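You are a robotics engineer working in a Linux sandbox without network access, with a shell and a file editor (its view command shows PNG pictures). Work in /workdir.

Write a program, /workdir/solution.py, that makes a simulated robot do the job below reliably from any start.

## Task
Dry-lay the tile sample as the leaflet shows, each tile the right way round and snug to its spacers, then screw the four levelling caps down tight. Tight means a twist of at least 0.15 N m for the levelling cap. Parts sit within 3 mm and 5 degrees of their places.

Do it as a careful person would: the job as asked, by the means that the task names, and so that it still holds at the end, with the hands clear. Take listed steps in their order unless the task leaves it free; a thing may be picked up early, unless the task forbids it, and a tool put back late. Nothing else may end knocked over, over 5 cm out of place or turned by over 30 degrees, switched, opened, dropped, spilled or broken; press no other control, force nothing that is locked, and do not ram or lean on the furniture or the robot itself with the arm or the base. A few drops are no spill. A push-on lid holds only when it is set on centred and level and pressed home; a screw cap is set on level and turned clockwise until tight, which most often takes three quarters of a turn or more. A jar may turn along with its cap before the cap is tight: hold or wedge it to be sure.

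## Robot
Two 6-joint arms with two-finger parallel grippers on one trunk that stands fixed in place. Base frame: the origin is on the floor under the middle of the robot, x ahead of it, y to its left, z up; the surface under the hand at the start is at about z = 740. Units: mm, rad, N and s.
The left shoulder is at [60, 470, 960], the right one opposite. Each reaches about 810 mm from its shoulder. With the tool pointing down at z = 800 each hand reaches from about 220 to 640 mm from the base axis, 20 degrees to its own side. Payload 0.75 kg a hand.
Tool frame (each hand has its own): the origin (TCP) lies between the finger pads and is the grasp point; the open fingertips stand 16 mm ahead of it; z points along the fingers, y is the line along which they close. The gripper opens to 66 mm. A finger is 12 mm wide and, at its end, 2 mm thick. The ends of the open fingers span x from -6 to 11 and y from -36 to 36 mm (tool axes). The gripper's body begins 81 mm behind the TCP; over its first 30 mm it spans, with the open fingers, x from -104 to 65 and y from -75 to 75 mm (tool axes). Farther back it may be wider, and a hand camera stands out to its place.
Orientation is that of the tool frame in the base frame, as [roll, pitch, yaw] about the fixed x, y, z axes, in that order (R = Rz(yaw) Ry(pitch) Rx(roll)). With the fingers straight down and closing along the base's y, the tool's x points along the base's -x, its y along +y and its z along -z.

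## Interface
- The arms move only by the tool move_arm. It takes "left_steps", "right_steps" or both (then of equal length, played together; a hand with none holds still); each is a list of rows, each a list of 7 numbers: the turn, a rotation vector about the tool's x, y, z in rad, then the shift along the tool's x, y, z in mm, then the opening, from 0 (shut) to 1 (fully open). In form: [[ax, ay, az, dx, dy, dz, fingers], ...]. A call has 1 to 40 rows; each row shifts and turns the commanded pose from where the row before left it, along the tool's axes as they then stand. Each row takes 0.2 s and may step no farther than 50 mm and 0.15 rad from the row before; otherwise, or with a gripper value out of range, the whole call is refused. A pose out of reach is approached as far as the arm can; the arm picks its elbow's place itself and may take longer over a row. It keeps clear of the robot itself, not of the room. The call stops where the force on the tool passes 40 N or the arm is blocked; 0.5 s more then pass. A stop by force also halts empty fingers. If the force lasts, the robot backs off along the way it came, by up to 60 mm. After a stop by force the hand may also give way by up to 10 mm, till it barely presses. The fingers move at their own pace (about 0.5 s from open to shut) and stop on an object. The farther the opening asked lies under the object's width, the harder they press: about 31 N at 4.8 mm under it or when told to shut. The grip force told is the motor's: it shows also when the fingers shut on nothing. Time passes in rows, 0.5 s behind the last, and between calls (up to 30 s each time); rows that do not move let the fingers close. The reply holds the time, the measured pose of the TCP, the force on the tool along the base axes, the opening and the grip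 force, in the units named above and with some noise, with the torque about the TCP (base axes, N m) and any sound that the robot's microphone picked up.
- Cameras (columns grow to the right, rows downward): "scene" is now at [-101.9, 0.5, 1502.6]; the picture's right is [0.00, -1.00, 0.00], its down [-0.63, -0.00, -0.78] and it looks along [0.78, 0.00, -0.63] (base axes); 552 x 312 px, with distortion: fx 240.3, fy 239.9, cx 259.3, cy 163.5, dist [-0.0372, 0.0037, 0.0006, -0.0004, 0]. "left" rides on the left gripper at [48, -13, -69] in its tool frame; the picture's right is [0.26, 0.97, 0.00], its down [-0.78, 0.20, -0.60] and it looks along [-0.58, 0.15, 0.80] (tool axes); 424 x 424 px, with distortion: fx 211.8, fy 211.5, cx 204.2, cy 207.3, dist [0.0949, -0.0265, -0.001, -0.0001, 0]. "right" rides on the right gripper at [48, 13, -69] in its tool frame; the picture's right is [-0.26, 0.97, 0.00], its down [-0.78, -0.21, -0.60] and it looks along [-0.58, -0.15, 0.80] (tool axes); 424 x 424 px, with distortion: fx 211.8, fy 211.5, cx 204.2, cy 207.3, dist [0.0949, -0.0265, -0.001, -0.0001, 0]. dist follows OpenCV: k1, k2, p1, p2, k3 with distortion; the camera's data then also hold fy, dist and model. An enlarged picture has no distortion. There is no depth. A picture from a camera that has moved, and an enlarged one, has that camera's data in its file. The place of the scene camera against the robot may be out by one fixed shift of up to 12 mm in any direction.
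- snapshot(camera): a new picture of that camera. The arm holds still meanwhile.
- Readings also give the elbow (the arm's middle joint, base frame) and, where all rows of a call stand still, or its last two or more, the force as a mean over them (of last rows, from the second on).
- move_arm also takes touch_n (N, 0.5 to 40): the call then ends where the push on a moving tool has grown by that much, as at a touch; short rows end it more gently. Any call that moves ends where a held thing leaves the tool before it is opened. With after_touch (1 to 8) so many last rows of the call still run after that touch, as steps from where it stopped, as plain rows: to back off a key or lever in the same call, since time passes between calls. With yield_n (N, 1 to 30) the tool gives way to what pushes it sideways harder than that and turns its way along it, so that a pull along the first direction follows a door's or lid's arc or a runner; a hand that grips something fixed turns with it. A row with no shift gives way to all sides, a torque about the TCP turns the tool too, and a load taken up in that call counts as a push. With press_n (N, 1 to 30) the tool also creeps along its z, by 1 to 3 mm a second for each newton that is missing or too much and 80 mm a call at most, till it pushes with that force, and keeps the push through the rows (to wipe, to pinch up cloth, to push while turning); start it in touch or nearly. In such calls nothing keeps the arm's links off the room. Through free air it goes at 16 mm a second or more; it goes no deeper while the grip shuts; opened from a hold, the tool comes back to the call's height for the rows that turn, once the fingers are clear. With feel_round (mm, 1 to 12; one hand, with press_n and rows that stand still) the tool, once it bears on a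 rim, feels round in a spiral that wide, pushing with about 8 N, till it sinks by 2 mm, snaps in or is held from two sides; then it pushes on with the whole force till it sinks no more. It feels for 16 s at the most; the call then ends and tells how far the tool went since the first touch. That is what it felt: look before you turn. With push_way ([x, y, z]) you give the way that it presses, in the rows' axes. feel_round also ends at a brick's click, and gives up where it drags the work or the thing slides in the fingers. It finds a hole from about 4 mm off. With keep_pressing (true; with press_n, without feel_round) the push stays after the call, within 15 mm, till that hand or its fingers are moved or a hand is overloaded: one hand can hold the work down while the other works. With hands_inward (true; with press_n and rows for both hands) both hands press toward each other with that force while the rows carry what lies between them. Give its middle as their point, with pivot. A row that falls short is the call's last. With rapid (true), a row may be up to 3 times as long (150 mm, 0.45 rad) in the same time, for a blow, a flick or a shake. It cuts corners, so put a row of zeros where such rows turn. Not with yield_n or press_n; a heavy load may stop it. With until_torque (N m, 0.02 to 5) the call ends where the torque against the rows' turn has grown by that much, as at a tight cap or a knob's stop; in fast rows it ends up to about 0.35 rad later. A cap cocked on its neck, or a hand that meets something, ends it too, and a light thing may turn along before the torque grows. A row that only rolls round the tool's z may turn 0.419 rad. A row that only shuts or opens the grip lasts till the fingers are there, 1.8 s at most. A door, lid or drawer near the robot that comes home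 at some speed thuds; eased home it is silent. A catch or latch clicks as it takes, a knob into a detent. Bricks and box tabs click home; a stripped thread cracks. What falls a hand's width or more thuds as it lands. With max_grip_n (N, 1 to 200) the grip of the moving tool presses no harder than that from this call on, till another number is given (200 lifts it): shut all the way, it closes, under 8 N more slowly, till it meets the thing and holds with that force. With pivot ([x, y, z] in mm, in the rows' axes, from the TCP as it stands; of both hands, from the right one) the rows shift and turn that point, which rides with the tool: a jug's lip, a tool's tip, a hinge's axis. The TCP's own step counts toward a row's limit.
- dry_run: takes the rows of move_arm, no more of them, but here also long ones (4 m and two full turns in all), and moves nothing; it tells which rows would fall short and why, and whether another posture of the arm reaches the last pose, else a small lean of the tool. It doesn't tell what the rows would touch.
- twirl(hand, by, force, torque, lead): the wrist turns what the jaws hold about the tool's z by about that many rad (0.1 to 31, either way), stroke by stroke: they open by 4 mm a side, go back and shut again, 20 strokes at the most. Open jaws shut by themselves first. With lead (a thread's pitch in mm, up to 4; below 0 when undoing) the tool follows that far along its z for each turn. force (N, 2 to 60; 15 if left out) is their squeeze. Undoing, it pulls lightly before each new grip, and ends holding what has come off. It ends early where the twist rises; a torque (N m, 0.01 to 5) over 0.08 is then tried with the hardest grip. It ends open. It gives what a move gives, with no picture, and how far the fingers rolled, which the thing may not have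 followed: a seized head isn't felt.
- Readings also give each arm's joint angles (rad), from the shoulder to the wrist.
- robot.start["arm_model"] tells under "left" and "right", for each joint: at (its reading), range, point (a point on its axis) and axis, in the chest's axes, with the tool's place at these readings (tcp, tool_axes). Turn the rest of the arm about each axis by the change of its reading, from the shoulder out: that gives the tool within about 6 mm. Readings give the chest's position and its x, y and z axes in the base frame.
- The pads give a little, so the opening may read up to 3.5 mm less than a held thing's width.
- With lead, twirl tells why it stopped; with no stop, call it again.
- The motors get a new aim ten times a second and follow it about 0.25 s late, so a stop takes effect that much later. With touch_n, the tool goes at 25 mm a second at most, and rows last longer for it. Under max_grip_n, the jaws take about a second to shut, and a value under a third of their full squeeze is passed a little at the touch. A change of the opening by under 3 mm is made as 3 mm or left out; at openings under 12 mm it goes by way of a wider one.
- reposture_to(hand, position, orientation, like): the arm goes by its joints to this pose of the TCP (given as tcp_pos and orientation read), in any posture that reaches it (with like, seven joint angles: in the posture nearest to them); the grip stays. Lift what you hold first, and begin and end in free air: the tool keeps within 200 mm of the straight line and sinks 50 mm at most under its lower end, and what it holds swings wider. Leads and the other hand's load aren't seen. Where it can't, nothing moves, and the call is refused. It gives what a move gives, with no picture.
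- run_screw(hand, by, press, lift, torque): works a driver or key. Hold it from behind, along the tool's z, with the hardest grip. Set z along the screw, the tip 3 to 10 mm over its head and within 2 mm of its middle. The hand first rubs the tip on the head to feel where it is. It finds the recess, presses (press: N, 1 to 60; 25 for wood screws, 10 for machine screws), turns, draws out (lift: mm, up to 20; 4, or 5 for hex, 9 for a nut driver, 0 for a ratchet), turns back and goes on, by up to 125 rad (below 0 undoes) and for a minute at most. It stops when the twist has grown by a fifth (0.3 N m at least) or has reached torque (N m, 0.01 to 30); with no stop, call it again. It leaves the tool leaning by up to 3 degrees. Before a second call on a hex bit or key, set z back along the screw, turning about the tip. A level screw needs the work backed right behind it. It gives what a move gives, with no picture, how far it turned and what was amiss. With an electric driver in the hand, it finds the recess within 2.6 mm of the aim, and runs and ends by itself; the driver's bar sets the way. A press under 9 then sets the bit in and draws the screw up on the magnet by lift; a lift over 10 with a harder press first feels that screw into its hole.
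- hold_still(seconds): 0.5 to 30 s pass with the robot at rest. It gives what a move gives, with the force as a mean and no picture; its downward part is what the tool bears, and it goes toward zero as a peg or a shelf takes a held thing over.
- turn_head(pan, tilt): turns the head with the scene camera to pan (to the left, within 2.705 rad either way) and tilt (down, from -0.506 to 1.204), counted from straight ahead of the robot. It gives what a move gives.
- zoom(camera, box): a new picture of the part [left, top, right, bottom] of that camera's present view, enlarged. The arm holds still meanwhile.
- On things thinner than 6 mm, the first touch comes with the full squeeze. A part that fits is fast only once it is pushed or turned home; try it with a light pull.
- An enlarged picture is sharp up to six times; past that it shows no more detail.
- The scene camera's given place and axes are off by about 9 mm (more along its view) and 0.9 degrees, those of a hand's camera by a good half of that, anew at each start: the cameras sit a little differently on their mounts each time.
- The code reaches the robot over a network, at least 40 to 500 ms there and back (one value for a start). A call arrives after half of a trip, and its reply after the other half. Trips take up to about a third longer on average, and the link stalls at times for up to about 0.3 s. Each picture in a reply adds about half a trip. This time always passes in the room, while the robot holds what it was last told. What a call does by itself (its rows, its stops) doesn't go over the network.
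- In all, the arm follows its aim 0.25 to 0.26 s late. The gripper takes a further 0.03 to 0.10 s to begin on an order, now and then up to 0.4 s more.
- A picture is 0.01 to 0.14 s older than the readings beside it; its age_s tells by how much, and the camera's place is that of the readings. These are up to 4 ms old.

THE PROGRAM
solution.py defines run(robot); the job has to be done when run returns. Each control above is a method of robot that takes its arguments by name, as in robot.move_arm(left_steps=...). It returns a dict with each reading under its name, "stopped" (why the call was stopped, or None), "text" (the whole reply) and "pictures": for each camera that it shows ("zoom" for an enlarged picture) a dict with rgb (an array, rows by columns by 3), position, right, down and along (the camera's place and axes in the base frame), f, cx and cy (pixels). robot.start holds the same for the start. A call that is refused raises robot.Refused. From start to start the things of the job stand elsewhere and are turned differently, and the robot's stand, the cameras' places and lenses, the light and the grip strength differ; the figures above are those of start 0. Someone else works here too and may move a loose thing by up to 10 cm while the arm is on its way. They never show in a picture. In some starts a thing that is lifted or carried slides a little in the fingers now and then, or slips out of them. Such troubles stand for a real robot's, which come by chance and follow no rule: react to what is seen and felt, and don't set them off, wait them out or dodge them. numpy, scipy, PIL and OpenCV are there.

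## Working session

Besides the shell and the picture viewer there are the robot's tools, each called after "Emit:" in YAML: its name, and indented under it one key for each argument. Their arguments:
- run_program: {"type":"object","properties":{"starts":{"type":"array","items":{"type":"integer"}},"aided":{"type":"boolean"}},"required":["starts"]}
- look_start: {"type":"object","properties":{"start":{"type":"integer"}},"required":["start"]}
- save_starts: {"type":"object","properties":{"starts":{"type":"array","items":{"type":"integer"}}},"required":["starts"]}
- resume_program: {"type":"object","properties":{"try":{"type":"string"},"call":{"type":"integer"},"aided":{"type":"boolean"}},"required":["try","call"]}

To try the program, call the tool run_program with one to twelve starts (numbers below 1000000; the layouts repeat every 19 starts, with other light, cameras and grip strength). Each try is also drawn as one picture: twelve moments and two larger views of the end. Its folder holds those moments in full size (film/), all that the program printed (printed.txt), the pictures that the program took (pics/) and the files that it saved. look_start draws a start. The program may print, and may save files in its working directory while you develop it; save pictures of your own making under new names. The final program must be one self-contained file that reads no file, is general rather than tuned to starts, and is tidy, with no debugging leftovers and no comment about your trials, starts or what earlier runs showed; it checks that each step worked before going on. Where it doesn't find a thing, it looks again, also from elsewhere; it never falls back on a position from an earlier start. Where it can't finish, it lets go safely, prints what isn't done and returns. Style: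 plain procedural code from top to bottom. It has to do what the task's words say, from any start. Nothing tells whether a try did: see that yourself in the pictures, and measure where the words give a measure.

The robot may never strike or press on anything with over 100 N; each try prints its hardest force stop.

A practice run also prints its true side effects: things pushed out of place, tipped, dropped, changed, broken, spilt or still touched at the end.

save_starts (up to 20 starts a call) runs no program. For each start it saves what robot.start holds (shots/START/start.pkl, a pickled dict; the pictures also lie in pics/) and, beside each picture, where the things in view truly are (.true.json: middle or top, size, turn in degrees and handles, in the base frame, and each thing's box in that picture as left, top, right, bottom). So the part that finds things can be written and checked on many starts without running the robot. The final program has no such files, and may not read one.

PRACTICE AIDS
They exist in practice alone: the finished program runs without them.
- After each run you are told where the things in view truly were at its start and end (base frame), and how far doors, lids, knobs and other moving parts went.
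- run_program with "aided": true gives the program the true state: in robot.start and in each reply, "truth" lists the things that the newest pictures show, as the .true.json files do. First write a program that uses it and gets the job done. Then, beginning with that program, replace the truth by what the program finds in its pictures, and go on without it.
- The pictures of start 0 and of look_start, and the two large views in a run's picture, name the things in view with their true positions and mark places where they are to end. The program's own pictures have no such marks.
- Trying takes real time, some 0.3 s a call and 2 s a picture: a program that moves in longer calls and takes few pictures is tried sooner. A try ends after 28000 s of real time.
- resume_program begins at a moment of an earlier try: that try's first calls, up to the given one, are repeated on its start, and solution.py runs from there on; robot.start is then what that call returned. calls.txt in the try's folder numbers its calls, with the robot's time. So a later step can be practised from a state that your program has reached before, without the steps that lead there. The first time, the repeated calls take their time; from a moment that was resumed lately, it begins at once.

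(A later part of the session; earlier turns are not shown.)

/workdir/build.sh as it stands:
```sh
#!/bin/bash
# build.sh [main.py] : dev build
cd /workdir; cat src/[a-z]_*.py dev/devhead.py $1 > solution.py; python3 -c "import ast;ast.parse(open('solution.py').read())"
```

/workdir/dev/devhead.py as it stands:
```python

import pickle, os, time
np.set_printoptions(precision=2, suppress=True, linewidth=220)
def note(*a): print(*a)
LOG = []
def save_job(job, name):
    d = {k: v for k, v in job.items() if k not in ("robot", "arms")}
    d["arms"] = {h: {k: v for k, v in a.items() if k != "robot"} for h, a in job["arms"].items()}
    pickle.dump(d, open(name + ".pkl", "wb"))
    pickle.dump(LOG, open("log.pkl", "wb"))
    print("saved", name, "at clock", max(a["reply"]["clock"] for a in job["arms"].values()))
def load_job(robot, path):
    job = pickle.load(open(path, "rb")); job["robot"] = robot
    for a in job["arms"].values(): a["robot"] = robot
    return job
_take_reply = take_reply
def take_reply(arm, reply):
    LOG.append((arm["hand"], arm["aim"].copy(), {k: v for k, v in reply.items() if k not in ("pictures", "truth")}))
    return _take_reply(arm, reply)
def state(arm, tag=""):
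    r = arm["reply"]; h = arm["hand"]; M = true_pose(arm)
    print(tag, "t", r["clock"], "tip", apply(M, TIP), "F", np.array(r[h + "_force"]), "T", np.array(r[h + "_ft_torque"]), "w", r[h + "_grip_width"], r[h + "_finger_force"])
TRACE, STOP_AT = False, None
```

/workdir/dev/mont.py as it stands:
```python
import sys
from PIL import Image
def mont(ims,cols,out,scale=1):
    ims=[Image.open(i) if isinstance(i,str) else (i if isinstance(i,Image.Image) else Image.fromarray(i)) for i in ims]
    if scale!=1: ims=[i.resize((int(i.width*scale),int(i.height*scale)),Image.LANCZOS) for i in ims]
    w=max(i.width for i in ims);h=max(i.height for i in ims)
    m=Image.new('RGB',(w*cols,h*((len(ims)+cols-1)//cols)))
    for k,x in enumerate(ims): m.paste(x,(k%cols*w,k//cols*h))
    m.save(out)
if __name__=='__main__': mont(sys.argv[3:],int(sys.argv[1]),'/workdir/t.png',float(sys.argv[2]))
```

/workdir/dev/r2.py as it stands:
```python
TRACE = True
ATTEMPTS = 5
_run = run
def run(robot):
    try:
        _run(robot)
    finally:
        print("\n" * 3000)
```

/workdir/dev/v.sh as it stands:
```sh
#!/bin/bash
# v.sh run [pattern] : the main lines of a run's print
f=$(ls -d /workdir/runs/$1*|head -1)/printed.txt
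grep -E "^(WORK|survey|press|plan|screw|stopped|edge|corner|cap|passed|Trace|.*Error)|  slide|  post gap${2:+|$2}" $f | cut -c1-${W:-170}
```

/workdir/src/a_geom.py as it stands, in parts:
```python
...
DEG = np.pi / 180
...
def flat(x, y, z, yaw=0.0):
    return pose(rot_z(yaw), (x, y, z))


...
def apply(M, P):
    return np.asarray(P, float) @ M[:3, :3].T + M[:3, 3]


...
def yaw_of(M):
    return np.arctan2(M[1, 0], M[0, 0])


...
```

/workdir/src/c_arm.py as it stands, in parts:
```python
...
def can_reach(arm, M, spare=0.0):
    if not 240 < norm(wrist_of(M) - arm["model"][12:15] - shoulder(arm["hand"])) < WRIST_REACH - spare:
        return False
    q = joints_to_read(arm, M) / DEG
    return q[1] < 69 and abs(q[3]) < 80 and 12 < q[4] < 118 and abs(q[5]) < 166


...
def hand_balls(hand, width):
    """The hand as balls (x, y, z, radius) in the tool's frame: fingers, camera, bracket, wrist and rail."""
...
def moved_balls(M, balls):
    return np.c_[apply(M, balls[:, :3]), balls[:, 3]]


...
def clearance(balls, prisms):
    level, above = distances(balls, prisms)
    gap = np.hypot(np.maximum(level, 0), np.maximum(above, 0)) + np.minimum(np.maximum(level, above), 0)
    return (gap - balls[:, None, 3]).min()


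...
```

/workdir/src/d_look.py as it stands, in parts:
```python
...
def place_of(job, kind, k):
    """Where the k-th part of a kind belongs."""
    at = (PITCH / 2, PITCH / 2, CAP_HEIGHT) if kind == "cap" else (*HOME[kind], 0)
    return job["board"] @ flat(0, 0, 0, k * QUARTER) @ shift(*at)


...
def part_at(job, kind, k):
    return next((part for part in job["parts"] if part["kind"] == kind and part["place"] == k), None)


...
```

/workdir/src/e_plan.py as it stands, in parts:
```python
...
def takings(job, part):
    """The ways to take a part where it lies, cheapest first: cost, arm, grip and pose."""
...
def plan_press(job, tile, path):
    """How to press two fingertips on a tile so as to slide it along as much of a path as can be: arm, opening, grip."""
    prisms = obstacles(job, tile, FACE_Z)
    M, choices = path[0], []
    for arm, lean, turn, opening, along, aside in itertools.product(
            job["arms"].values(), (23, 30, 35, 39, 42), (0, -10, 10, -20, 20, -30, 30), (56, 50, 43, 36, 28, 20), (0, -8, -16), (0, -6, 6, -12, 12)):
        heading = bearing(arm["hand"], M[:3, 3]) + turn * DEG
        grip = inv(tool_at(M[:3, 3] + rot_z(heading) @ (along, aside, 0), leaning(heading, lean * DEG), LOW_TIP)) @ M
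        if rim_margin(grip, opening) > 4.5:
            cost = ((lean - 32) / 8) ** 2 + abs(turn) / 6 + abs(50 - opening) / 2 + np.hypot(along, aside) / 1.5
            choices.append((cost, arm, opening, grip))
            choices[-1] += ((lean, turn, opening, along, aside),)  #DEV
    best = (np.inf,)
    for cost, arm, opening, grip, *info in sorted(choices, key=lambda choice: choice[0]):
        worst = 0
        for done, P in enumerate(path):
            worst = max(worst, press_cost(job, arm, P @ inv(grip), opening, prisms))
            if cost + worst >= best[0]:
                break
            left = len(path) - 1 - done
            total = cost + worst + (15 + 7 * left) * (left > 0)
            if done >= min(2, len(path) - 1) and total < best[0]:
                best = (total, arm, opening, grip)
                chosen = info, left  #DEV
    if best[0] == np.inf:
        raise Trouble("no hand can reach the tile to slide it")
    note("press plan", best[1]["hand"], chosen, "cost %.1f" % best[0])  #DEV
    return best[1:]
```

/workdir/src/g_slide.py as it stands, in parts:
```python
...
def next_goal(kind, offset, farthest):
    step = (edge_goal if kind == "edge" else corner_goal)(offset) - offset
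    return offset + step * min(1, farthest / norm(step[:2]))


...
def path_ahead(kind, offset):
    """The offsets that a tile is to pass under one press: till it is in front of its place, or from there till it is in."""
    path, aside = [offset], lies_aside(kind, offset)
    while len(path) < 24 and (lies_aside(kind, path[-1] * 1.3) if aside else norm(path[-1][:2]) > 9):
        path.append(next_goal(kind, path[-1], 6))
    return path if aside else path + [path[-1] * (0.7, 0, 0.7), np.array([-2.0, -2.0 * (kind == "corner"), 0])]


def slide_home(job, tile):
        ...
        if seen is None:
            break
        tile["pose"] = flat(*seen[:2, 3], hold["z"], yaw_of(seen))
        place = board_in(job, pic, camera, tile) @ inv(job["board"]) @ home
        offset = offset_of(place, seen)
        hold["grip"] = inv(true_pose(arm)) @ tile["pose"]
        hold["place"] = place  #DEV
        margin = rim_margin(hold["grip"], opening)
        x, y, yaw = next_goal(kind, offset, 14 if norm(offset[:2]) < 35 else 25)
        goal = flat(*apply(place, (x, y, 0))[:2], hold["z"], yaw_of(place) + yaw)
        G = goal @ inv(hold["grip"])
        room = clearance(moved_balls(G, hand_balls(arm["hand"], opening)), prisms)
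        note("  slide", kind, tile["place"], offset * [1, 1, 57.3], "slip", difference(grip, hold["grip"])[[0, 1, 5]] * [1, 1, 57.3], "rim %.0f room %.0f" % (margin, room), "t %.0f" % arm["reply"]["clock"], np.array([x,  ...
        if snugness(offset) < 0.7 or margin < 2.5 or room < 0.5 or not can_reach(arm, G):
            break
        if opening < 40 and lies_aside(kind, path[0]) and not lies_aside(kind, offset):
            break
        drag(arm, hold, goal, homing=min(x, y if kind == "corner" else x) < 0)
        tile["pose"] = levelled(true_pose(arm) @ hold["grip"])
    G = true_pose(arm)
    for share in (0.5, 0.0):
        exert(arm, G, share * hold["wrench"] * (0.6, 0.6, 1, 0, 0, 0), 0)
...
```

```bash
cd /workdir && cat > dev/p3.py <<'E'
import sys,glob,pickle,time
exec("".join(open(f).read() for f in sorted(glob.glob('src/[a-h]_*.py'))))
np.set_printoptions(precision=1, suppress=True, linewidth=220)
last=[None]
def note(*a): last[0]=a
TRACE=False
job=pickle.load(open('runs/028_start0/cycle2.pkl','rb'))
tile=part_at(job,'edge',0); home=place_of(job,'edge',0)
for x in (13,18,26,36):
  for y in (-90,-70,-50,-40,-30,-20,-10,5):
    o=np.array([x,y,np.sign(-y)*2.5*DEG]); tile['pose']=home@flat(x,y,0,o[2])
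    path=path_ahead('edge',o); t=time.time()
    try:
        plan_press(job,tile,[home@flat(a,b,0,c) for a,b,c in path]); r=last[0][1:]
    except Trouble as e: r=e
    print(x,y,len(path),r,"take",len(takings(job,tile)),"%.1fs"%(time.time()-t))
E
python3 dev/p3.py
```

```text
13 -90 16 ('right', ([(42, 10, 20, -16, -6)], 2), 'cost 77.1') take 8 1.6s
13 -70 12 ('right', ([(42, 10, 20, -16, -6)], 2), 'cost 71.8') take 0 1.0s
13 -50 9 ('right', ([(42, 10, 20, -16, -6)], 2), 'cost 73.4') take 0 0.6s
13 -40 7 ('right', ([(42, 10, 20, -16, -6)], 1), 'cost 71.3') take 0 0.4s
13 -30 6 ('right', ([(42, 10, 20, -16, -6)], 2), 'cost 76.2') take 0 0.4s
13 -20 4 ('left', ([(42, 0, 28, -16, 0)], 0), 'cost 45.0') take 0 0.4s
13 -10 8 ('left', ([(42, 0, 50, -8, 0)], 0), 'cost 27.8') take 0 0.4s
13 5 7 ('left', ([(42, 0, 50, 0, 0)], 0), 'cost 20.4') take 0 0.4s
18 -90 15 ('right', ([(42, 10, 20, -16, -6)], 2), 'cost 77.6') take 6 1.3s
18 -70 11 ('right', ([(42, 10, 20, -16, -6)], 2), 'cost 71.8') take 0 0.8s
18 -50 8 ('right', ([(42, 10, 20, -16, -6)], 2), 'cost 73.4') take 0 0.5s
18 -40 6 ('right', ([(42, 10, 20, -16, -6)], 1), 'cost 71.7') take 0 0.4s
18 -30 5 ('right', ([(42, 10, 20, -16, -6)], 2), 'cost 76.3') take 0 0.4s
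18 -20 3 ('left', ([(42, 0, 28, -16, 0)], 0), 'cost 41.2') take 0 0.3s
18 -10 7 ('left', ([(42, 0, 50, -8, 0)], 0), 'cost 26.0') take 0 0.3s
18 5 6 ('left', ([(42, 0, 50, 0, 0)], 0), 'cost 21.2') take 0 0.4s
26 -90 15 ('right', ([(42, 10, 20, -16, -6)], 2), 'cost 76.4') take 4 1.1s
26 -70 11 ('right', ([(42, 10, 20, -16, -6)], 2), 'cost 73.0') take 0 0.7s
26 -50 8 ('right', ([(42, 10, 28, -16, 0)], 3), 'cost 74.0') take 0 0.4s
26 -40 6 ('right', ([(42, 10, 20, -16, -6)], 1), 'cost 72.4') take 0 0.4s
26 -30 5 ('right', ([(42, 10, 20, -16, -6)], 2), 'cost 80.7') take 0 0.3s
26 -20 3 no hand can reach the tile to slide it take 0 0.3s
26 -10 8 ('left', ([(42, 0, 28, -16, 0)], 0), 'cost 39.9') take 0 0.3s
26 5 6 ('left', ([(42, 0, 43, -8, -6)], 0), 'cost 30.0') take 0 0.3s
36 -90 15 ('right', ([(42, 10, 20, -16, -6)], 2), 'cost 73.7') take 2 1.0s
36 -70 12 ('right', ([(42, 10, 20, -16, -6)], 2), 'cost 75.8') take 0 0.6s
36 -50 8 ('right', ([(42, 10, 20, -16, -6)], 1), 'cost 73.8') take 0 0.4s
36 -40 7 ('right', ([(42, 0, 20, -16, -6)], 3), 'cost 81.5') take 0 0.3s
36 -30 5 ('right', ([(42, 0, 20, -16, -6)], 2), 'cost 84.0') take 0 0.3s
36 -20 4 no hand can reach the tile to slide it take 0 0.3s
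36 -10 11 no hand can reach the tile to slide it take 0 0.3s
36 5 9 ('left', ([(42, 10, 36, -16, 0)], 5), 'cost 92.6') take 0 0.3s
```

```bash
cd /workdir && python3 - <<'E'
p='src/e_plan.py'; s=open(p).read()
s=s.replace("(56, 50, 43, 36, 28, 20), (0, -8, -16), (0, -6, 6, -12, 12)):","(56, 50, 43, 36, 28, 20, 13), (0, -8, -16, -23), (0, -6, 6, -12, 12)):")
s=s.replace("(0, -10, 10, -20, 20, -30, 30)","(0, -6, 6, -12, 12, -20, 20, -30, 30)")
open(p,'w').write(s)
p='src/g_slide.py'; s=open(p).read()
a=s.index("        x, y, yaw = next_goal(kind, offset, 14 if"); b=s.index("        note(\"  slide\"")
s=s[:a]+'''        for farthest in (14 if norm(offset[:2]) < 35 else 25, 10, 7, 4):
            x, y, yaw = next_goal(kind, offset, farthest)
            goal = flat(*apply(place, (x, y, 0))[:2], hold["z"], yaw_of(place) + yaw)
            G = goal @ inv(hold["grip"])
            room = clearance(moved_balls(G, hand_balls(arm["hand"], opening)), prisms) if can_reach(arm, G) else -np.inf
            if room > 1:
                break
'''+s[b:]
s=s.replace("or room < 0.5 or not can_reach(arm, G):","or room <= 1:")
open(p,'w').write(s)
E
sed -i 's/for x in (13,18,26,36)/for x in (15,24,34)/; s/(-90,-70,-50,-40,-30,-20,-10,5)/(-50,-40,-30,-20,-10,5,20,85)/' dev/p3.py; python3 dev/p3.py
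```

```text
15 -50 8 ('right', ([(42, 6, 36, -8, -6)], 4), 'cost 73.9') take 0 1.1s
15 -40 6 ('right', ([(42, 20, 13, -23, 0)], 0), 'cost 62.3') take 0 0.9s
15 -30 5 ('left', ([(39, 0, 20, -23, 0)], 0), 'cost 57.5') take 0 0.7s
15 -20 3 ('left', ([(42, 0, 28, -16, 0)], 0), 'cost 43.2') take 0 0.7s
15 -10 7 ('left', ([(42, 0, 43, -8, 0)], 0), 'cost 26.4') take 0 0.7s
15 5 5 ('left', ([(42, -6, 50, 0, 0)], 0), 'cost 18.6') take 0 0.7s
15 20 3 ('left', ([(42, 6, 50, 0, 0)], 0), 'cost 16.4') take 0 0.8s
15 85 14 ('left', ([(42, -20, 13, -16, 6)], 0), 'cost 47.4') take 10 3.8s
24 -50 8 ('right', ([(42, 6, 20, -16, -6)], 2), 'cost 72.0') take 0 1.0s
24 -40 6 ('right', ([(42, 12, 13, -23, 0)], 0), 'cost 61.3') take 0 0.8s
24 -30 5 ('left', ([(42, 0, 20, -23, 0)], 0), 'cost 58.7') take 0 0.7s
24 -20 3 ('left', ([(42, 0, 28, -16, 0)], 0), 'cost 46.8') take 0 0.7s
24 -10 6 ('left', ([(42, 0, 28, -16, 0)], 0), 'cost 38.0') take 0 0.6s
24 5 7 ('left', ([(42, 0, 43, -8, 0)], 0), 'cost 29.1') take 0 0.7s
24 20 3 ('left', ([(42, 6, 50, -8, -6)], 0), 'cost 20.6') take 0 0.8s
24 85 14 ('left', ([(39, 0, 28, 0, 12)], 0), 'cost 45.4') take 7 3.4s
34 -50 8 ('right', ([(42, 12, 13, -23, 0)], 0), 'cost 62.7') take 0 0.8s
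34 -40 7 ('right', ([(42, 20, 13, -23, 6)], 0), 'cost 74.3') take 0 0.7s
34 -30 5 ('right', ([(42, 12, 13, -23, 0)], 0), 'cost 61.1') take 0 0.7s
34 -20 4 ('right', ([(42, 6, 13, -23, 0)], 1), 'cost 86.7') take 0 0.6s
34 -10 9 no hand can reach the tile to slide it take 0 0.6s
34 5 9 ('left', ([(42, 6, 36, -16, 0)], 0), 'cost 41.7') take 0 0.7s
34 20 4 ('left', ([(42, 6, 50, 0, 0)], 0), 'cost 25.9') take 0 0.7s
34 85 14 ('left', ([(39, 0, 28, 0, 12)], 0), 'cost 44.7') take 3 3.0s
```

```bash
cd /workdir && ./build.sh dev/r2.py
```

```text
(no output)
```

Emit:
run_program:
  starts: [0,7]
  aided: true

```text
start 0: the program ran to its end; ended at 481 s after 278 calls; force stops 0; side effects: none; picture: runs/029_start0/film.png
truly, at the start (base frame, mm): edge tile middle [435.0, 218.0, 748.0], turned 168.0 degrees; corner tile middle [401.0, 310.0, 748.0], turned 108.0 degrees; edge tile middle [408.0, -304.0, 748.0], turned 94.0 degrees; corner tile middle [421.0, -198.0, 748.0], turned 124.0 degrees; edge tile middle [672.0, 394.0, 748.0], turned -53.0 degrees; corner tile middle [533.0, 260.0, 748.0], turned -163.0 degrees; edge tile middle [546.0, -146.0, 748.0], turned 166.0 degrees; corner tile middle [488.0, -306.0, 748.0], turned 93.0 degrees; levelling cap middle [700.0, 286.0, 754.0], turned -130.0 degrees; levelling cap middle [625.0, 209.0, 754.0], turned 114.0 degrees; levelling cap middle [558.0, -285.0, 754.0], turned 114.0 degrees; levelling cap middle [657.0, -233.0, 754.0], turned -34.0 degrees
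truly, at the end (base frame, mm): edge tile middle [612.0, 4.0, 760.0], turned -88.0 degrees; corner tile middle [401.0, 310.0, 748.0], turned 108.0 degrees; edge tile middle [408.0, -304.0, 748.0], turned 94.0 degrees; corner tile middle [421.0, -198.0, 748.0], turned 124.0 degrees; edge tile middle [672.0, 394.0, 748.0], turned -53.0 degrees; corner tile middle [533.0, 260.0, 748.0], turned -163.0 degrees; edge tile middle [546.0, -146.0, 748.0], turned 166.0 degrees; corner tile middle [488.0, -306.0, 748.0], turned 93.0 degrees; levelling cap middle [700.0, 286.0, 754.0], turned -130.0 degrees; levelling cap middle [625.0, 209.0, 754.0], turned 114.0 degrees; levelling cap middle [558.0, -285.0, 754.0], turned 114.0 degrees; levelling cap middle [657.0, -233.0, 754.0], turned -34.0 degrees

start 7: the program ran to its end; ended at 1027 s after 704 calls; force stops 0; side effects: none; picture: runs/029_start7/film.png
truly, at the start (base frame, mm): edge tile middle [368.0, 139.0, 748.0], turned -114.0 degrees; corner tile middle [400.0, 303.0, 748.0], turned 13.0 degrees; edge tile middle [375.0, -381.0, 748.0], turned -158.0 degrees; corner tile middle [372.0, -196.0, 748.0], turned 177.0 degrees; edge tile middle [568.0, 351.0, 748.0], turned -150.0 degrees; corner tile middle [539.0, 162.0, 748.0], turned -178.0 degrees; edge tile middle [510.0, -211.0, 748.0], turned -94.0 degrees; corner tile middle [479.0, -375.0, 748.0], turned -48.0 degrees; levelling cap middle [603.0, 276.0, 754.0], turned 172.0 degrees; levelling cap middle [642.0, 174.0, 754.0], turned -117.0 degrees; levelling cap middle [610.0, -242.0, 754.0], turned 82.0 degrees; levelling cap middle [598.0, -330.0, 754.0], turned 47.0 degrees
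truly, at the end (base frame, mm): edge tile middle [490.0, 31.0, 760.0], turned 1.0 degrees; corner tile middle [551.0, 30.0, 760.0], turned -1.0 degrees; edge tile middle [490.0, -91.0, 760.0], turned 180.0 degrees; corner tile middle [429.0, -91.0, 760.0], turned -180.0 degrees; edge tile middle [429.0, -30.0, 760.0], turned 89.0 degrees; corner tile middle [429.0, 30.0, 760.0], turned 91.0 degrees; edge tile middle [551.0, -31.0, 760.0], turned -90.0 degrees; corner tile middle [551.0, -91.0, 760.0], turned -90.0 degrees; levelling cap middle [520.0, 0.0, 782.0], turned 93.0 degrees; levelling cap middle [642.0, 174.0, 754.0], turned -117.0 degrees; levelling cap middle [610.0, -242.0, 754.0], turned 82.0 degrees; levelling cap middle [598.0, -330.0, 754.0], turned 47.0 degrees
```

```bash
cd /workdir; dev/v.sh 029_start0 | cut -c1-140; echo; dev/v.sh 029_start7 "  stroke|  post " | grep -v "^survey" | cut -c1-140
```

```text
survey EEEEKKKKCCCC min share 1.00
survey EEEEKKKKCCCC min share 1.00
WORK ('edge', 0) 1
plan edge 0 cost 45.5 of 43.2 left arrives [422.97 209.33]
press plan left ([(42, -20, 20, -16, 6)], 0) cost 45.2
  slide edge 0 [11.06 92.78 -1.75] slip [ 1.49 -3.19 -0.26] rim 3 room 73 t 188 [16.87 92.78 -2.5 ]
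  slide edge 0 [16.02 92.15 -1.68] slip [ 1.08 -3.69  0.01] rim 2 room 49 t 192 [16.99 67.17 -1.68]
survey EEEEKKKKCCCC min share 1.00 e0(15.3 93.8 -2.0)
WORK ('edge', 0) 2
press plan left ([(42, -20, 13, -16, 6)], 0) cost 45.5
  slide edge 0 [15.09 92.88 -1.85] slip [ 0.26 -0.69  0.65] rim 7 room 51 t 223 [16.57 67.92 -1.85]
  slide edge 0 [17.16 68.01 -1.9 ] slip [ 0.41 -1.2   0.23] rim 7 room 35 t 240 [17.96 45.   -1.9 ]
  slide edge 0 [18.37 45.96 -2.52] slip [ 0.18 -0.61  0.17] rim 7 room 16 t 252 [17.14 20.99 -2.51]
  slide edge 0 [17.76 22.02 -2.46] slip [-0.04  0.14  0.43] rim 8 room 7 t 266 [16.62  8.07 -2.49]
  slide edge 0 [14.8   5.48 -2.81] slip [-0.41  0.74  0.91] rim 9 room 1 t 277 [11.63  3.04 -2.66]
survey EEEEKKKKCCCC min share 1.00 e0(15.0 4.8 -2.8)
WORK ('edge', 0) 3
press plan left ([(42, -6, 50, 0, 0)], 0) cost 19.0
  slide edge 0 [14.85  4.63 -3.02] slip [ 0.01 -0.09 -0.29] rim 10 room 13 t 310 [ 8.49  0.43 -2.5 ]
  slide edge 0 [ 6.89 -1.11 -8.23] slip [ 4.91  5.17 -5.44] rim 3 room 8 t 314 [19.85 -1.11 -6.23]
  slide edge 0 [19.2  -1.4  -6.01] slip [ 4.07  4.84 -5.72] rim 3 room -inf t 325 [22.78  0.39 -4.73]
survey EEEEKKKKCCCC min share 1.00 e0(19.7 -1.3 -6.1)
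WORK ('edge', 0) 4
press plan left ([(42, -6, 43, -8, -6)], 0) cost 30.1
  slide edge 0 [20.28 -1.69 -6.36] slip [ 2.04  0.16 -0.23] rim 3 room 6 t 355 [29.   3.5 -2.5]
  slide edge 0 [29.3   8.81 -2.79] slip [ 1.07  0.67 -0.83] rim 4 room 14 t 365 [16.41  3.5  -2.5 ]
  slide edge 0 [18.   -3.03 -3.59] slip [ 0.95  0.44 -1.28] rim 4 room 13 t 368 [16.81  3.5  -2.5 ]
  slide edge 0 [ 18.31   4.07 -10.22] slip [ 1.99  0.53 -9.25] rim 6 room 8 t 374 [29.   3.5 -2.5]
  slide edge 0 [26.54  2.28 -8.08] slip [  0.39  -0.6  -10.45] rim 8 room 2 t 377 [16.59  3.33 -3.27]
  slide edge 0 [16.15  2.33  1.42] slip [ 0.29 -0.15 -5.08] rim 6 room 1 t 382 [15.85 -1.66  2.16]
  slide edge 0 [15.02 -4.91  1.3 ] slip [ 0.08 -0.08 -5.02] rim 6 room -2 t 384 [11.42 -3.16  1.89]
survey EEEEKKKKCCCC min share 1.00 e0(14.8 -5.2 1.2)
WORK ('edge', 0) 5
press plan left ([(42, 0, 43, -8, 0)], 0) cost 23.5
  slide edge 0 [15.4  -5.53  1.29] slip [ 1.46 -1.26 -0.09] rim 6 room 11 t 415 [ 7.65 -1.34  2.5 ]
  slide edge 0 [6.52 1.74 5.24] slip [ 2.29 -1.22  3.01] rim 5 room 7 t 418 [17.52  0.52  1.57]
  slide edge 0 [22.    6.09  5.23] slip [ 2.24 -0.67  5.99] rim 5 room 10 t 426 [15.  -3.5  2.5]
  slide edge 0 [  9.58 -10.62   2.12] slip [2.06 0.75 6.46] rim 5 room 11 t 442 [8.08 2.09 2.5 ]
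  slide edge 0 [13.1   7.33  3.58] slip [ 3.   -0.96  6.93] rim 4 room 1 t 449 [17.1   7.33  2.65]
  slide edge 0 [21.68  8.05  4.07] slip [ 3.57 -1.21  6.92] rim 3 room 9 t 451 [17.06 -3.5   2.5 ]
  slide edge 0 [  9.78 -14.91   1.61] slip [ 4.96 -0.46  7.21] rim 2 room 13 t 464 [ 8.53 -0.96  2.35]
survey EEEEKKKKCCCC min share 0.97 e0(10.9 -15.9 1.9)
passed [] {('edge', 0): 5}

WORK ('edge', 0) 1
plan edge 0 cost 24.1 of 22.3 right arrives [ 538.54 -204.38]
press plan right ([(35, -12, 50, 0, 0)], 0) cost 5.9
  slide edge 0 [ 15.97 -32.85   4.49] slip [ 2.02 -0.13 -0.16] rim 5 room 12 t 170 [17.08 -7.87  2.8 ]
  slide edge 0 [17.33 -9.04  4.9 ] slip [ 2.23 -0.95  0.95] rim 4 room 8 t 182 [29.  -3.5  2.5]
  slide edge 0 [27.92 -2.78  3.93] slip [ 1.66 -1.32  1.41] rim 4 room 5 t 188 [16.99 -3.5   2.5 ]
  slide edge 0 [17.83 -4.86  3.35] slip [ 1.93 -1.26  1.15] rim 4 room 2 t 193 [ 8.65 -0.26  2.5 ]
  slide edge 0 [10.51 -1.41  4.05] slip [ 2.62 -1.6   1.66] rim 3 room -1 t 210 [9.26 2.38 2.75]
WORK ('edge', 0) 2
press plan right ([(35, 6, 50, 0, 0)], 0) cost 3.5
  slide edge 0 [ 9.72 -1.58  4.29] slip [-0.15  0.11  0.15] rim 9 room 7 t 237 [8.22 3.25 2.5 ]
  slide edge 0 [9.08 2.66 4.23] slip [-0.34 -0.2   1.44] rim 9 room 4 t 242 [-2.5   0.   -1.27]
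  slide edge 0 [2.21 1.1  3.85] slip [4.51 1.27 3.11] rim 8 room 6 t 246 [ 8.    0.   -1.16]
  slide edge 0 [7.45 1.8  2.72] slip [4.94 2.24 4.96] rim 6 room 3 t 250 [-2.5   0.   -0.82]
  slide edge 0 [2.46 1.03 1.93] slip [8.79 2.73 7.08] rim 5 room 1 t 259 [-1.45  0.22 -0.05]
WORK ('edge', 0) 3
press plan right ([(35, 0, 43, 0, 0)], 0) cost 4.2
  slide edge 0 [2.21 0.78 1.88] slip [0.46 1.69 0.27] rim 10 room 8 t 284 [-2.5   0.   -0.57]
  slide edge 0 [-0.35 -0.64 -0.17] slip [ 4.67  3.27 -0.99] rim 8 room 7 t 286 snug
WORK ('edge', 1) 1
plan edge 1 cost 8.1 of 5.2 left arrives [393.86 145.06]
press plan left ([(23, -6, 50, 0, 0)], 0) cost 4.0
  slide edge 1 [16.42 -7.58  1.96] slip [-0.78 -1.71 -0.18] rim 7 room 10 t 345 [ 7.97 -0.99  2.5 ]
  slide edge 1 [ 9.45 -1.8   1.97] slip [-0.09 -2.39 -0.26] rim 7 room 7 t 354 [7.95 2.01 2.5 ]
  slide edge 1 [9.27 1.19 2.25] slip [-0.01 -3.2  -0.33] rim 6 room 2 t 356 [-2.5   0.   -0.68]
  slide edge 1 [-0.18  0.    0.6 ] slip [ 1.81 -3.19  0.59] rim 5 room 2 t 364 snug
WORK ('edge', 3) 1
plan edge 3 cost 6.4 of 5.0 right arrives [ 404.77 -375.66]
press plan right ([(30, 6, 50, 0, 0)], 0) cost 4.5
  slide edge 3 [11.45  3.35 -2.75] slip [-0.47 -0.74  0.21] rim 9 room 12 t 413 [ 9.86 -2.43 -2.5 ]
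  slide edge 3 [11.98 -2.04 -2.97] slip [-0.69 -0.81  0.05] rim 9 room 19 t 414 [17.46 -2.04 -2.5 ]
  slide edge 3 [18.45 -1.91 -2.76] slip [-1.05 -0.45 -0.19] rim 9 room 12 t 418 [ 8.36  0.57 -2.5 ]
  slide edge 3 [ 9.56  1.27 -2.29] slip [-0.78 -0.72  0.02] rim 9 room 11 t 422 [ 8.06 -2.18 -2.5 ]
  slide edge 3 [ 8.72 -1.33 -2.29] slip [-0.67 -0.   -0.55] rim 10 room 5 t 423 [-2.5   0.    0.69]
  slide edge 3 [-0.07 -0.35 -0.11] slip [ 0.97  0.18 -1.57] rim 9 room 4 t 428 snug
WORK ('edge', 2) 1
plan edge 2 cost 11.2 of 5.0 left arrives [593.25 358.53]
press plan left ([(35, 6, 50, 0, 0)], 0) cost 5.0
  slide edge 2 [14.32 10.06 -2.36] slip [ 0.37  0.06 -0.71] rim 10 room 20 t 482 [16.19  3.5  -2.5 ]
  slide edge 2 [16.97  2.34 -2.16] slip [ 0.06  0.67 -1.2 ] rim 9 room 12 t 483 [ 8.07  0.89 -2.5 ]
  slide edge 2 [ 9.71  1.44 -2.06] slip [ 0.72  0.54 -1.73] rim 9 room 10 t 492 [ 8.21 -2.06 -2.5 ]
  slide edge 2 [ 8.52 -1.61 -2.03] slip [ 1.02  3.42 -2.59] rim 6 room 2 t 493 [-2.5   0.    0.61]
  slide edge 2 [ 0.34 -0.28 -1.07] slip [ 3.06  2.86 -4.93] rim 6 room 1 t 499 snug
WORK ('corner', 0) 1
plan corner 0 cost 26.8 of 22.3 left arrives [425.87 309.95]
press plan left ([(35, -6, 43, 0, 0)], 0) cost 6.1
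  slide corner 0 [ 5.45 33.05  0.08] slip [ 0.02  0.72 -0.23] rim 12 room 26 t 549 [ 5.76 19.05  0.04]
  slide corner 0 [ 5.93 18.61 -0.11] slip [-0.07  0.63 -0.29] rim 12 room 16 t 557 [6.05 6.05 0.  ]
  slide corner 0 [ 7.01  6.89 -0.  ] slip [-0.19  0.93 -0.46] rim 12 room 5 t 566 [-2.38 -2.35  0.  ]
  slide corner 0 [-0.19 -0.37 -0.87] slip [ 1.48  2.95 -0.78] rim 10 room 3 t 572 snug
WORK ('corner', 3) 1
plan corner 3 cost 16.0 of 14.8 right arrives [ 509.26 -369.24]
press plan right ([(30, 6, 50, 0, -6)], 0) cost 5.3
  slide corner 3 [15.46  9.71  0.59] slip [-0.72  1.51 -0.18] rim 4 room 14 t 622 [3.67 2.16 0.21]
  slide corner 3 [0.81 1.42 1.61] slip [0.07 1.44 0.64] rim 5 room 19 t 630 [7.81 8.42 0.  ]
  slide corner 3 [14.87 13.16 -0.51] slip [-0.88  0.73  0.96] rim 4 room 15 t 639 [ 4.4   3.86 -0.2 ]
  slide corner 3 [3.54 4.42 0.27] slip [-0.89  0.85  1.49] rim 3 room 7 t 642 [-2.16 -2.55  0.  ]
  slide corner 3 [-0.18  0.17  0.46] slip [2.78 4.77 1.73] rim 7 room 4 t 645 snug
WORK ('corner', 1) 1
plan corner 1 cost 10.3 of 9.6 left arrives [565.72 169.2 ]
press plan left ([(23, 0, 50, 0, 0)], 0) cost 1.3
  slide corner 1 [ 5.2  13.91 -0.07] slip [ 0.75  0.39 -0.39] rim 9 room 36 t 696 [ 0.05  0.9  -0.02]
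  slide corner 1 [-0.75  2.11  0.55] slip [ 0.68  0.83 -0.01] rim 9 room 34 t 702 [-1.41 -3.1   0.  ]
  slide corner 1 [-0.9   1.1   0.72] slip [1.76 4.65 0.41] rim 5 room 32 t 706 [-1.62 -3.1   0.  ]
  slide corner 1 [-0.82  0.19  0.71] slip [2.77 7.05 0.18] rim 2 room 30 t 709 snug
WORK ('corner', 2) 1
plan corner 2 cost 10.1 of 9.5 right arrives [ 400.96 -189.91]
press plan right ([(23, 0, 50, 0, 0)], 0) cost 2.4
  slide corner 2 [14.07  3.03  0.31] slip [-0.51 -0.2  -0.34] rim 10 room 39 t 759 [ 0.46 -0.27  0.06]
  slide corner 2 [ 1.36  0.44 -0.46] slip [-0.04  0.02 -0.61] rim 10 room 35 t 764 [-2.98 -1.38  0.  ]
  slide corner 2 [-0.42 -0.3  -0.22] slip [ 2.66  0.81 -0.37] rim 8 room 33 t 766 snug
WORK ('cap', 0) 1
plan cap 0 cost 20.5 of 16.6 left arrives [629.23 283.51]
  post gap 22.3 [ 1.72 -0.65]
  post gap 21.2 [ 1.2  -0.57]
  post gap 23.5 [ 1.21 -1.85]
  post gap 17.5 [1.92 0.43]
  post gap 9.3 [0.99 0.64]
screw 0 left gap 9.0 stroke 90 lean 30
  stroke 90 turned 90 twist 0.15 width 28.9 [0.28 0.23 1.03]
  stroke 90 turned 180 twist 0.16 width 28.9 [-0.04 -0.09  1.28]
  stroke 90 turned 270 twist 0.19 width 28.9 [0.35 0.53 1.2 ]
  stroke 90 turned 360 twist 0.12 width 28.9 [0.17 0.43 1.35]
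  stroke 90 turned 450 twist 0.19 width 28.6 [ 0.21 -0.02  1.52]
  stroke 90 turned 540 twist 0.17 width 28.6 [0.48 0.09 1.66]
  stroke 90 turned 630 twist 0.17 width 28.2 [ 0.17 -0.11  1.3 ]
  stroke 90 turned 720 twist 0.17 width 28.2 [ 0.22 -0.44  1.58]
  stroke 90 turned 810 twist 0.17 width 28.2 [ 0.4  -0.37  1.89]
  stroke 90 turned 900 twist 0.16 width 28.2 [0.2  1.17 0.56]
  stroke 89 turned 989 twist 0.17 width 28.2 [ 0.44 -0.22  1.34]
  stroke 44 turned 1033 twist 0.44 width 28.2 [-0.43  1.29 -0.62]
  stroke 12 turned 1045 twist 0.39 width 28.2 [ 0.61  0.89 -0.44]
  post 0 share 0.87 height 0.47
WORK ('edge', 0) 4
edge 0: no loose edge was found
  post 0 share 0.87 height 0.46
WORK ('edge', 0) 5
edge 0: no loose edge was found
  post 0 share 0.87 height 0.46
passed [('cap', 0), ('corner', 1), ('corner', 2), ('corner', 3), ('edge', 1), ('edge', 2), ('edge', 3)] {('edge', 0): 5, ('edge', 1): 1, ('e
```

```bash
cd /workdir && grep -E "  slide|     at" runs/029_start0/printed.txt | awk '/slide edge 0 \[14.85/{f=1} f{print}' | cut -c1-110 | head -62; python3 dev/mont.py 1 2 $(ls runs/029_start7/pics/*zoom.png | tail -3 | head -1)
```

```text
  slide edge 0 [14.85  4.63 -3.02] slip [ 0.01 -0.09 -0.29] rim 10 room 13 t 310 [ 8.49  0.43 -2.5 ]
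     at [ 8.    5.08 -3.08] pull 7.0 fr 4.6 F [16.74  6.69 12.3 ] M 10 rock 33 111 roll -0.32
     at [ 8.31  4.74 -2.63] pull 10.0 fr 4.9 F [-1.35  5.93 12.5 ] M 25 rock 20 -43 roll -0.16
     at [ 1.6  -6.1  -3.06] pull 11.5 fr 4.6 F [2.92 5.62 9.4 ] M 6 rock -14 -116 roll -0.16
  slide edge 0 [ 6.89 -1.11 -8.23] slip [ 4.91  5.17 -5.44] rim 3 room 8 t 314 [19.85 -1.11 -6.23]
     at [11.14 -3.15 -8.06] pull 8.5 fr 4.8 F [-10.16  -4.74  16.2 ] M 22 rock -108 -314 roll 0.23
     at [13.07 -2.64 -7.2 ] pull 7.3 fr 5.0 F [-10.53  -5.68  18.2 ] M 55 rock -149 -134 roll -0.08
     at [14.48 -2.69 -6.69] pull 6.6 fr 5.2 F [-14.58  -4.77  19.4 ] M 36 rock -157 -27 roll -0.15
     at [16.17 -2.72 -6.35] pull 6.2 fr 5.5 F [-14.53  -4.97  19.2 ] M 22 rock -166 -32 roll -0.17
     at [16.66 -2.85 -6.21] pull 7.2 fr 6.0 F [-15.5   -5.52  20.5 ] M 6 rock -173 -23 roll -0.18
     at [17.25 -2.93 -6.19] pull 8.3 fr 6.4 F [-13.99  -6.07  17.8 ] M -1 rock -203 -100 roll -0.01
     at [18.97 -2.59 -6.15] pull 7.9 fr 6.7 F [-6.49 -7.04 16.9 ] M -2 rock -300 -323 roll 0.24
     at [20.27 -2.18 -5.77] pull 6.5 fr 6.8 F [-9.11 -7.65 15.3 ] M -4 rock -267 109 roll -0.11
  slide edge 0 [19.2  -1.4  -6.01] slip [ 4.07  4.84 -5.72] rim 3 room -inf t 325 [22.78  0.39 -4.73]
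  slide edge 0 [20.28 -1.69 -6.36] slip [ 2.04  0.16 -0.23] rim 3 room 6 t 355 [29.   3.5 -2.5]
     at [20.2  -2.05 -6.22] pull 4.6 fr 5.0 F [ 9.9  -4.48 17.4 ] M 52 rock -44 -148 roll 0.09
     at [21.02 -1.52 -5.52] pull 5.7 fr 5.2 F [ 4.84 -3.91 18.7 ] M 86 rock -116 -238 roll -0.01
     at [21.42 -1.22 -4.74] pull 6.9 fr 5.5 F [ 5.42 -4.46 17.8 ] M 79 rock -143 -91 roll -0.11
     at [22.18 -1.26 -4.25] pull 7.6 fr 5.8 F [-6.82 -5.57 17.6 ] M 57 rock -164 -69 roll -0.16
     at [23.36 -0.35 -3.7 ] pull 8.2 fr 6.0 F [-4.64 -7.24 16.3 ] M 50 rock -171 -23 roll -0.20
     at [24.57  0.43 -3.06] pull 8.9 fr 6.2 F [-14.14  -6.92  18.2 ] M 58 rock -162 32 roll -0.15
     at [31.56  6.72 -2.08] pull 8.4 fr 5.7 F [-11.29  -6.55  17.5 ] M 28 rock -195 -112 roll 0.01
  slide edge 0 [29.3   8.81 -2.79] slip [ 1.07  0.67 -0.83] rim 4 room 14 t 365 [16.41  3.5  -2.5 ]
     at [25.18 10.62 -2.1 ] pull 11.4 fr 4.9 F [16.51  4.88 11.3 ] M 3 rock -85 367 roll -0.72
     at [17.04 -1.06 -3.14] pull 12.6 fr 4.3 F [9.77 4.71 8.5 ] M -24 rock -45 132 roll -0.63
  slide edge 0 [18.   -3.03 -3.59] slip [ 0.95  0.44 -1.28] rim 4 room 13 t 368 [16.81  3.5  -2.5 ]
     at [16.37  0.02 -3.27] pull 14.8 fr 4.8 F [16.25 -3.32  8.1 ] M 23 rock -64 -62 roll -0.10
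     at [16.71  1.88 -2.81] pull 14.9 fr 4.9 F [13.82 -3.42  8.2 ] M 38 rock -123 -198 roll 0.15
     at [16.86  2.42 -2.42] pull 14.0 fr 5.0 F [10.67 -3.72  8.1 ] M 16 rock -143 -65 roll -0.00
     at [16.96  3.36 -2.3 ] pull 13.7 fr 5.0 F [14.56 -2.31  9.1 ] M -4 rock -176 -111 roll -0.00
  slide edge 0 [ 18.31   4.07 -10.22] slip [ 1.99  0.53 -9.25] rim 6 room 8 t 374 [29.   3.5 -2.5]
     at [24.62  3.29 -8.61] pull 10.7 fr 4.5 F [-15.07  -1.54  13.  ] M 93 rock -134 141 roll -0.46
     at [29.6   2.96 -6.74] pull 7.7 fr 4.3 F [-14.54  -1.81  15.2 ] M 109 rock -93 136 roll -0.40
  slide edge 0 [26.54  2.28 -8.08] slip [  0.39  -0.6  -10.45] rim 8 room 2 t 377 [16.59  3.33 -3.27]
     at [22.34  4.37 -7.25] pull 10.7 fr 4.8 F [-2.6  3.3 14.3] M 65 rock -46 157 roll -0.45
     at [19.96  4.54 -5.51] pull 12.4 fr 5.0 F [16.13  3.88  9.8 ] M 106 rock 26 240 roll -0.72
     at [19.4   4.34 -4.21] pull 11.6 fr 5.3 F [15.7   4.57  8.2 ] M 98 rock 92 220 roll -0.84
     at [15.28  3.35 -4.03] pull 13.1 fr 5.1 F [16.31  4.66  9.6 ] M 46 rock 125 107 roll -0.30
  slide edge 0 [16.15  2.33  1.42] slip [ 0.29 -0.15 -5.08] rim 6 room 1 t 382 [15.85 -1.66  2.16]
     at [15.54 -4.94  1.3 ] pull 10.1 fr 4.2 F [-14.88   5.45  15.  ] M 26 rock 149 83 roll -0.39
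  slide edge 0 [15.02 -4.91  1.3 ] slip [ 0.08 -0.08 -5.02] rim 6 room -2 t 384 [11.42 -3.16  1.89]
  slide edge 0 [15.4  -5.53  1.29] slip [ 1.46 -1.26 -0.09] rim 6 room 11 t 415 [ 7.65 -1.34  2.5 ]
     at [ 9.79 -2.13  1.48] pull 7.0 fr 4.8 F [20.12  1.55 14.1 ] M 19 rock 7 24 roll -0.22
     at [5.56 1.71 2.13] pull 10.0 fr 4.8 F [15.19  2.86 12.8 ] M 50 rock 33 87 roll -0.26
  slide edge 0 [6.52 1.74 5.24] slip [ 2.29 -1.22  3.01] rim 5 room 7 t 418 [17.52  0.52  1.57]
     at [11.14 -1.05  4.54] pull 7.0 fr 4.8 F [-10.97  -3.16  14.9 ] M -46 rock -21 -180 roll 0.22
     at [12.62 -1.9   2.85] pull 5.4 fr 5.2 F [-15.92  -4.75  18.1 ] M -104 rock -95 -249 roll 0.24
     at [13.05 -2.27  1.99] pull 5.2 fr 5.8 F [-6.08 -5.97 17.8 ] M -56 rock -123 -93 roll -0.04
     at [14.21 -2.23  1.6 ] pull 5.9 fr 6.4 F [-13.42  -7.98  18.6 ] M -18 rock -109 48 roll -0.08
     at [15.13 -2.13  1.32] pull 6.1 fr 7.0 F [-11.03  -8.17  18.1 ] M -2 rock -91 58 roll -0.15
     at [22.22  4.19  2.16] pull 4.6 fr 6.1 F [-4.81 -6.43 15.9 ] M 11 rock -183 -307 roll 0.20
  slide edge 0 [22.    6.09  5.23] slip [ 2.24 -0.67  5.99] rim 5 room 10 t 426 [15.  -3.5  2.5]
     at [21.55  7.4   5.45] pull 6.3 fr 5.0 F [-8.74  7.32 16.6 ] M -32 rock -104 266 roll -0.55
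     at [21.54  6.95  5.32] pull 7.7 fr 5.3 F [-15.87   5.59  18.8 ] M -60 rock -31 242 roll -0.54
     at [19.99  1.84  4.65] pull 6.4 fr 5.2 F [ 2.16  5.84 15.3 ] M -60 rock 45 253 roll -0.47
     at [19.59  1.31  4.05] pull 5.4 fr 5.3 F [-1.8   6.05 15.4 ] M -73 rock 65 66 roll -0.21
     at [17.88 -0.09  3.18] pull 5.1 fr 5.4 F [-2.53  6.89 16.6 ] M -73 rock 72 23 roll -0.07
     at [17.21 -0.24  2.96] pull 5.4 fr 5.6 F [-6.51  6.02 16.5 ] M -34 rock 103 103 roll -0.17
     at [16.91 -0.55  2.85] pull 5.9 fr 5.9 F [-1.05  6.83 16.3 ] M -23 rock 123 68 roll -0.16
     at [16.74 -1.    2.77] pull 6.2 fr 6.2 F [-12.84   7.61  19.3 ] M -18 rock 143 66 roll -0.24
     at [16.55 -1.1   2.77] pull 6.6 fr 6.4 F [ 0.27  8.35 17.3 ] M -13 rock 142 -3 roll -0.24
     at [16.41 -1.4   2.76] pull 6.9 fr 6.6 F [-5.99  8.16 17.6 ] M -13 rock 115 -90 roll -0.02
```

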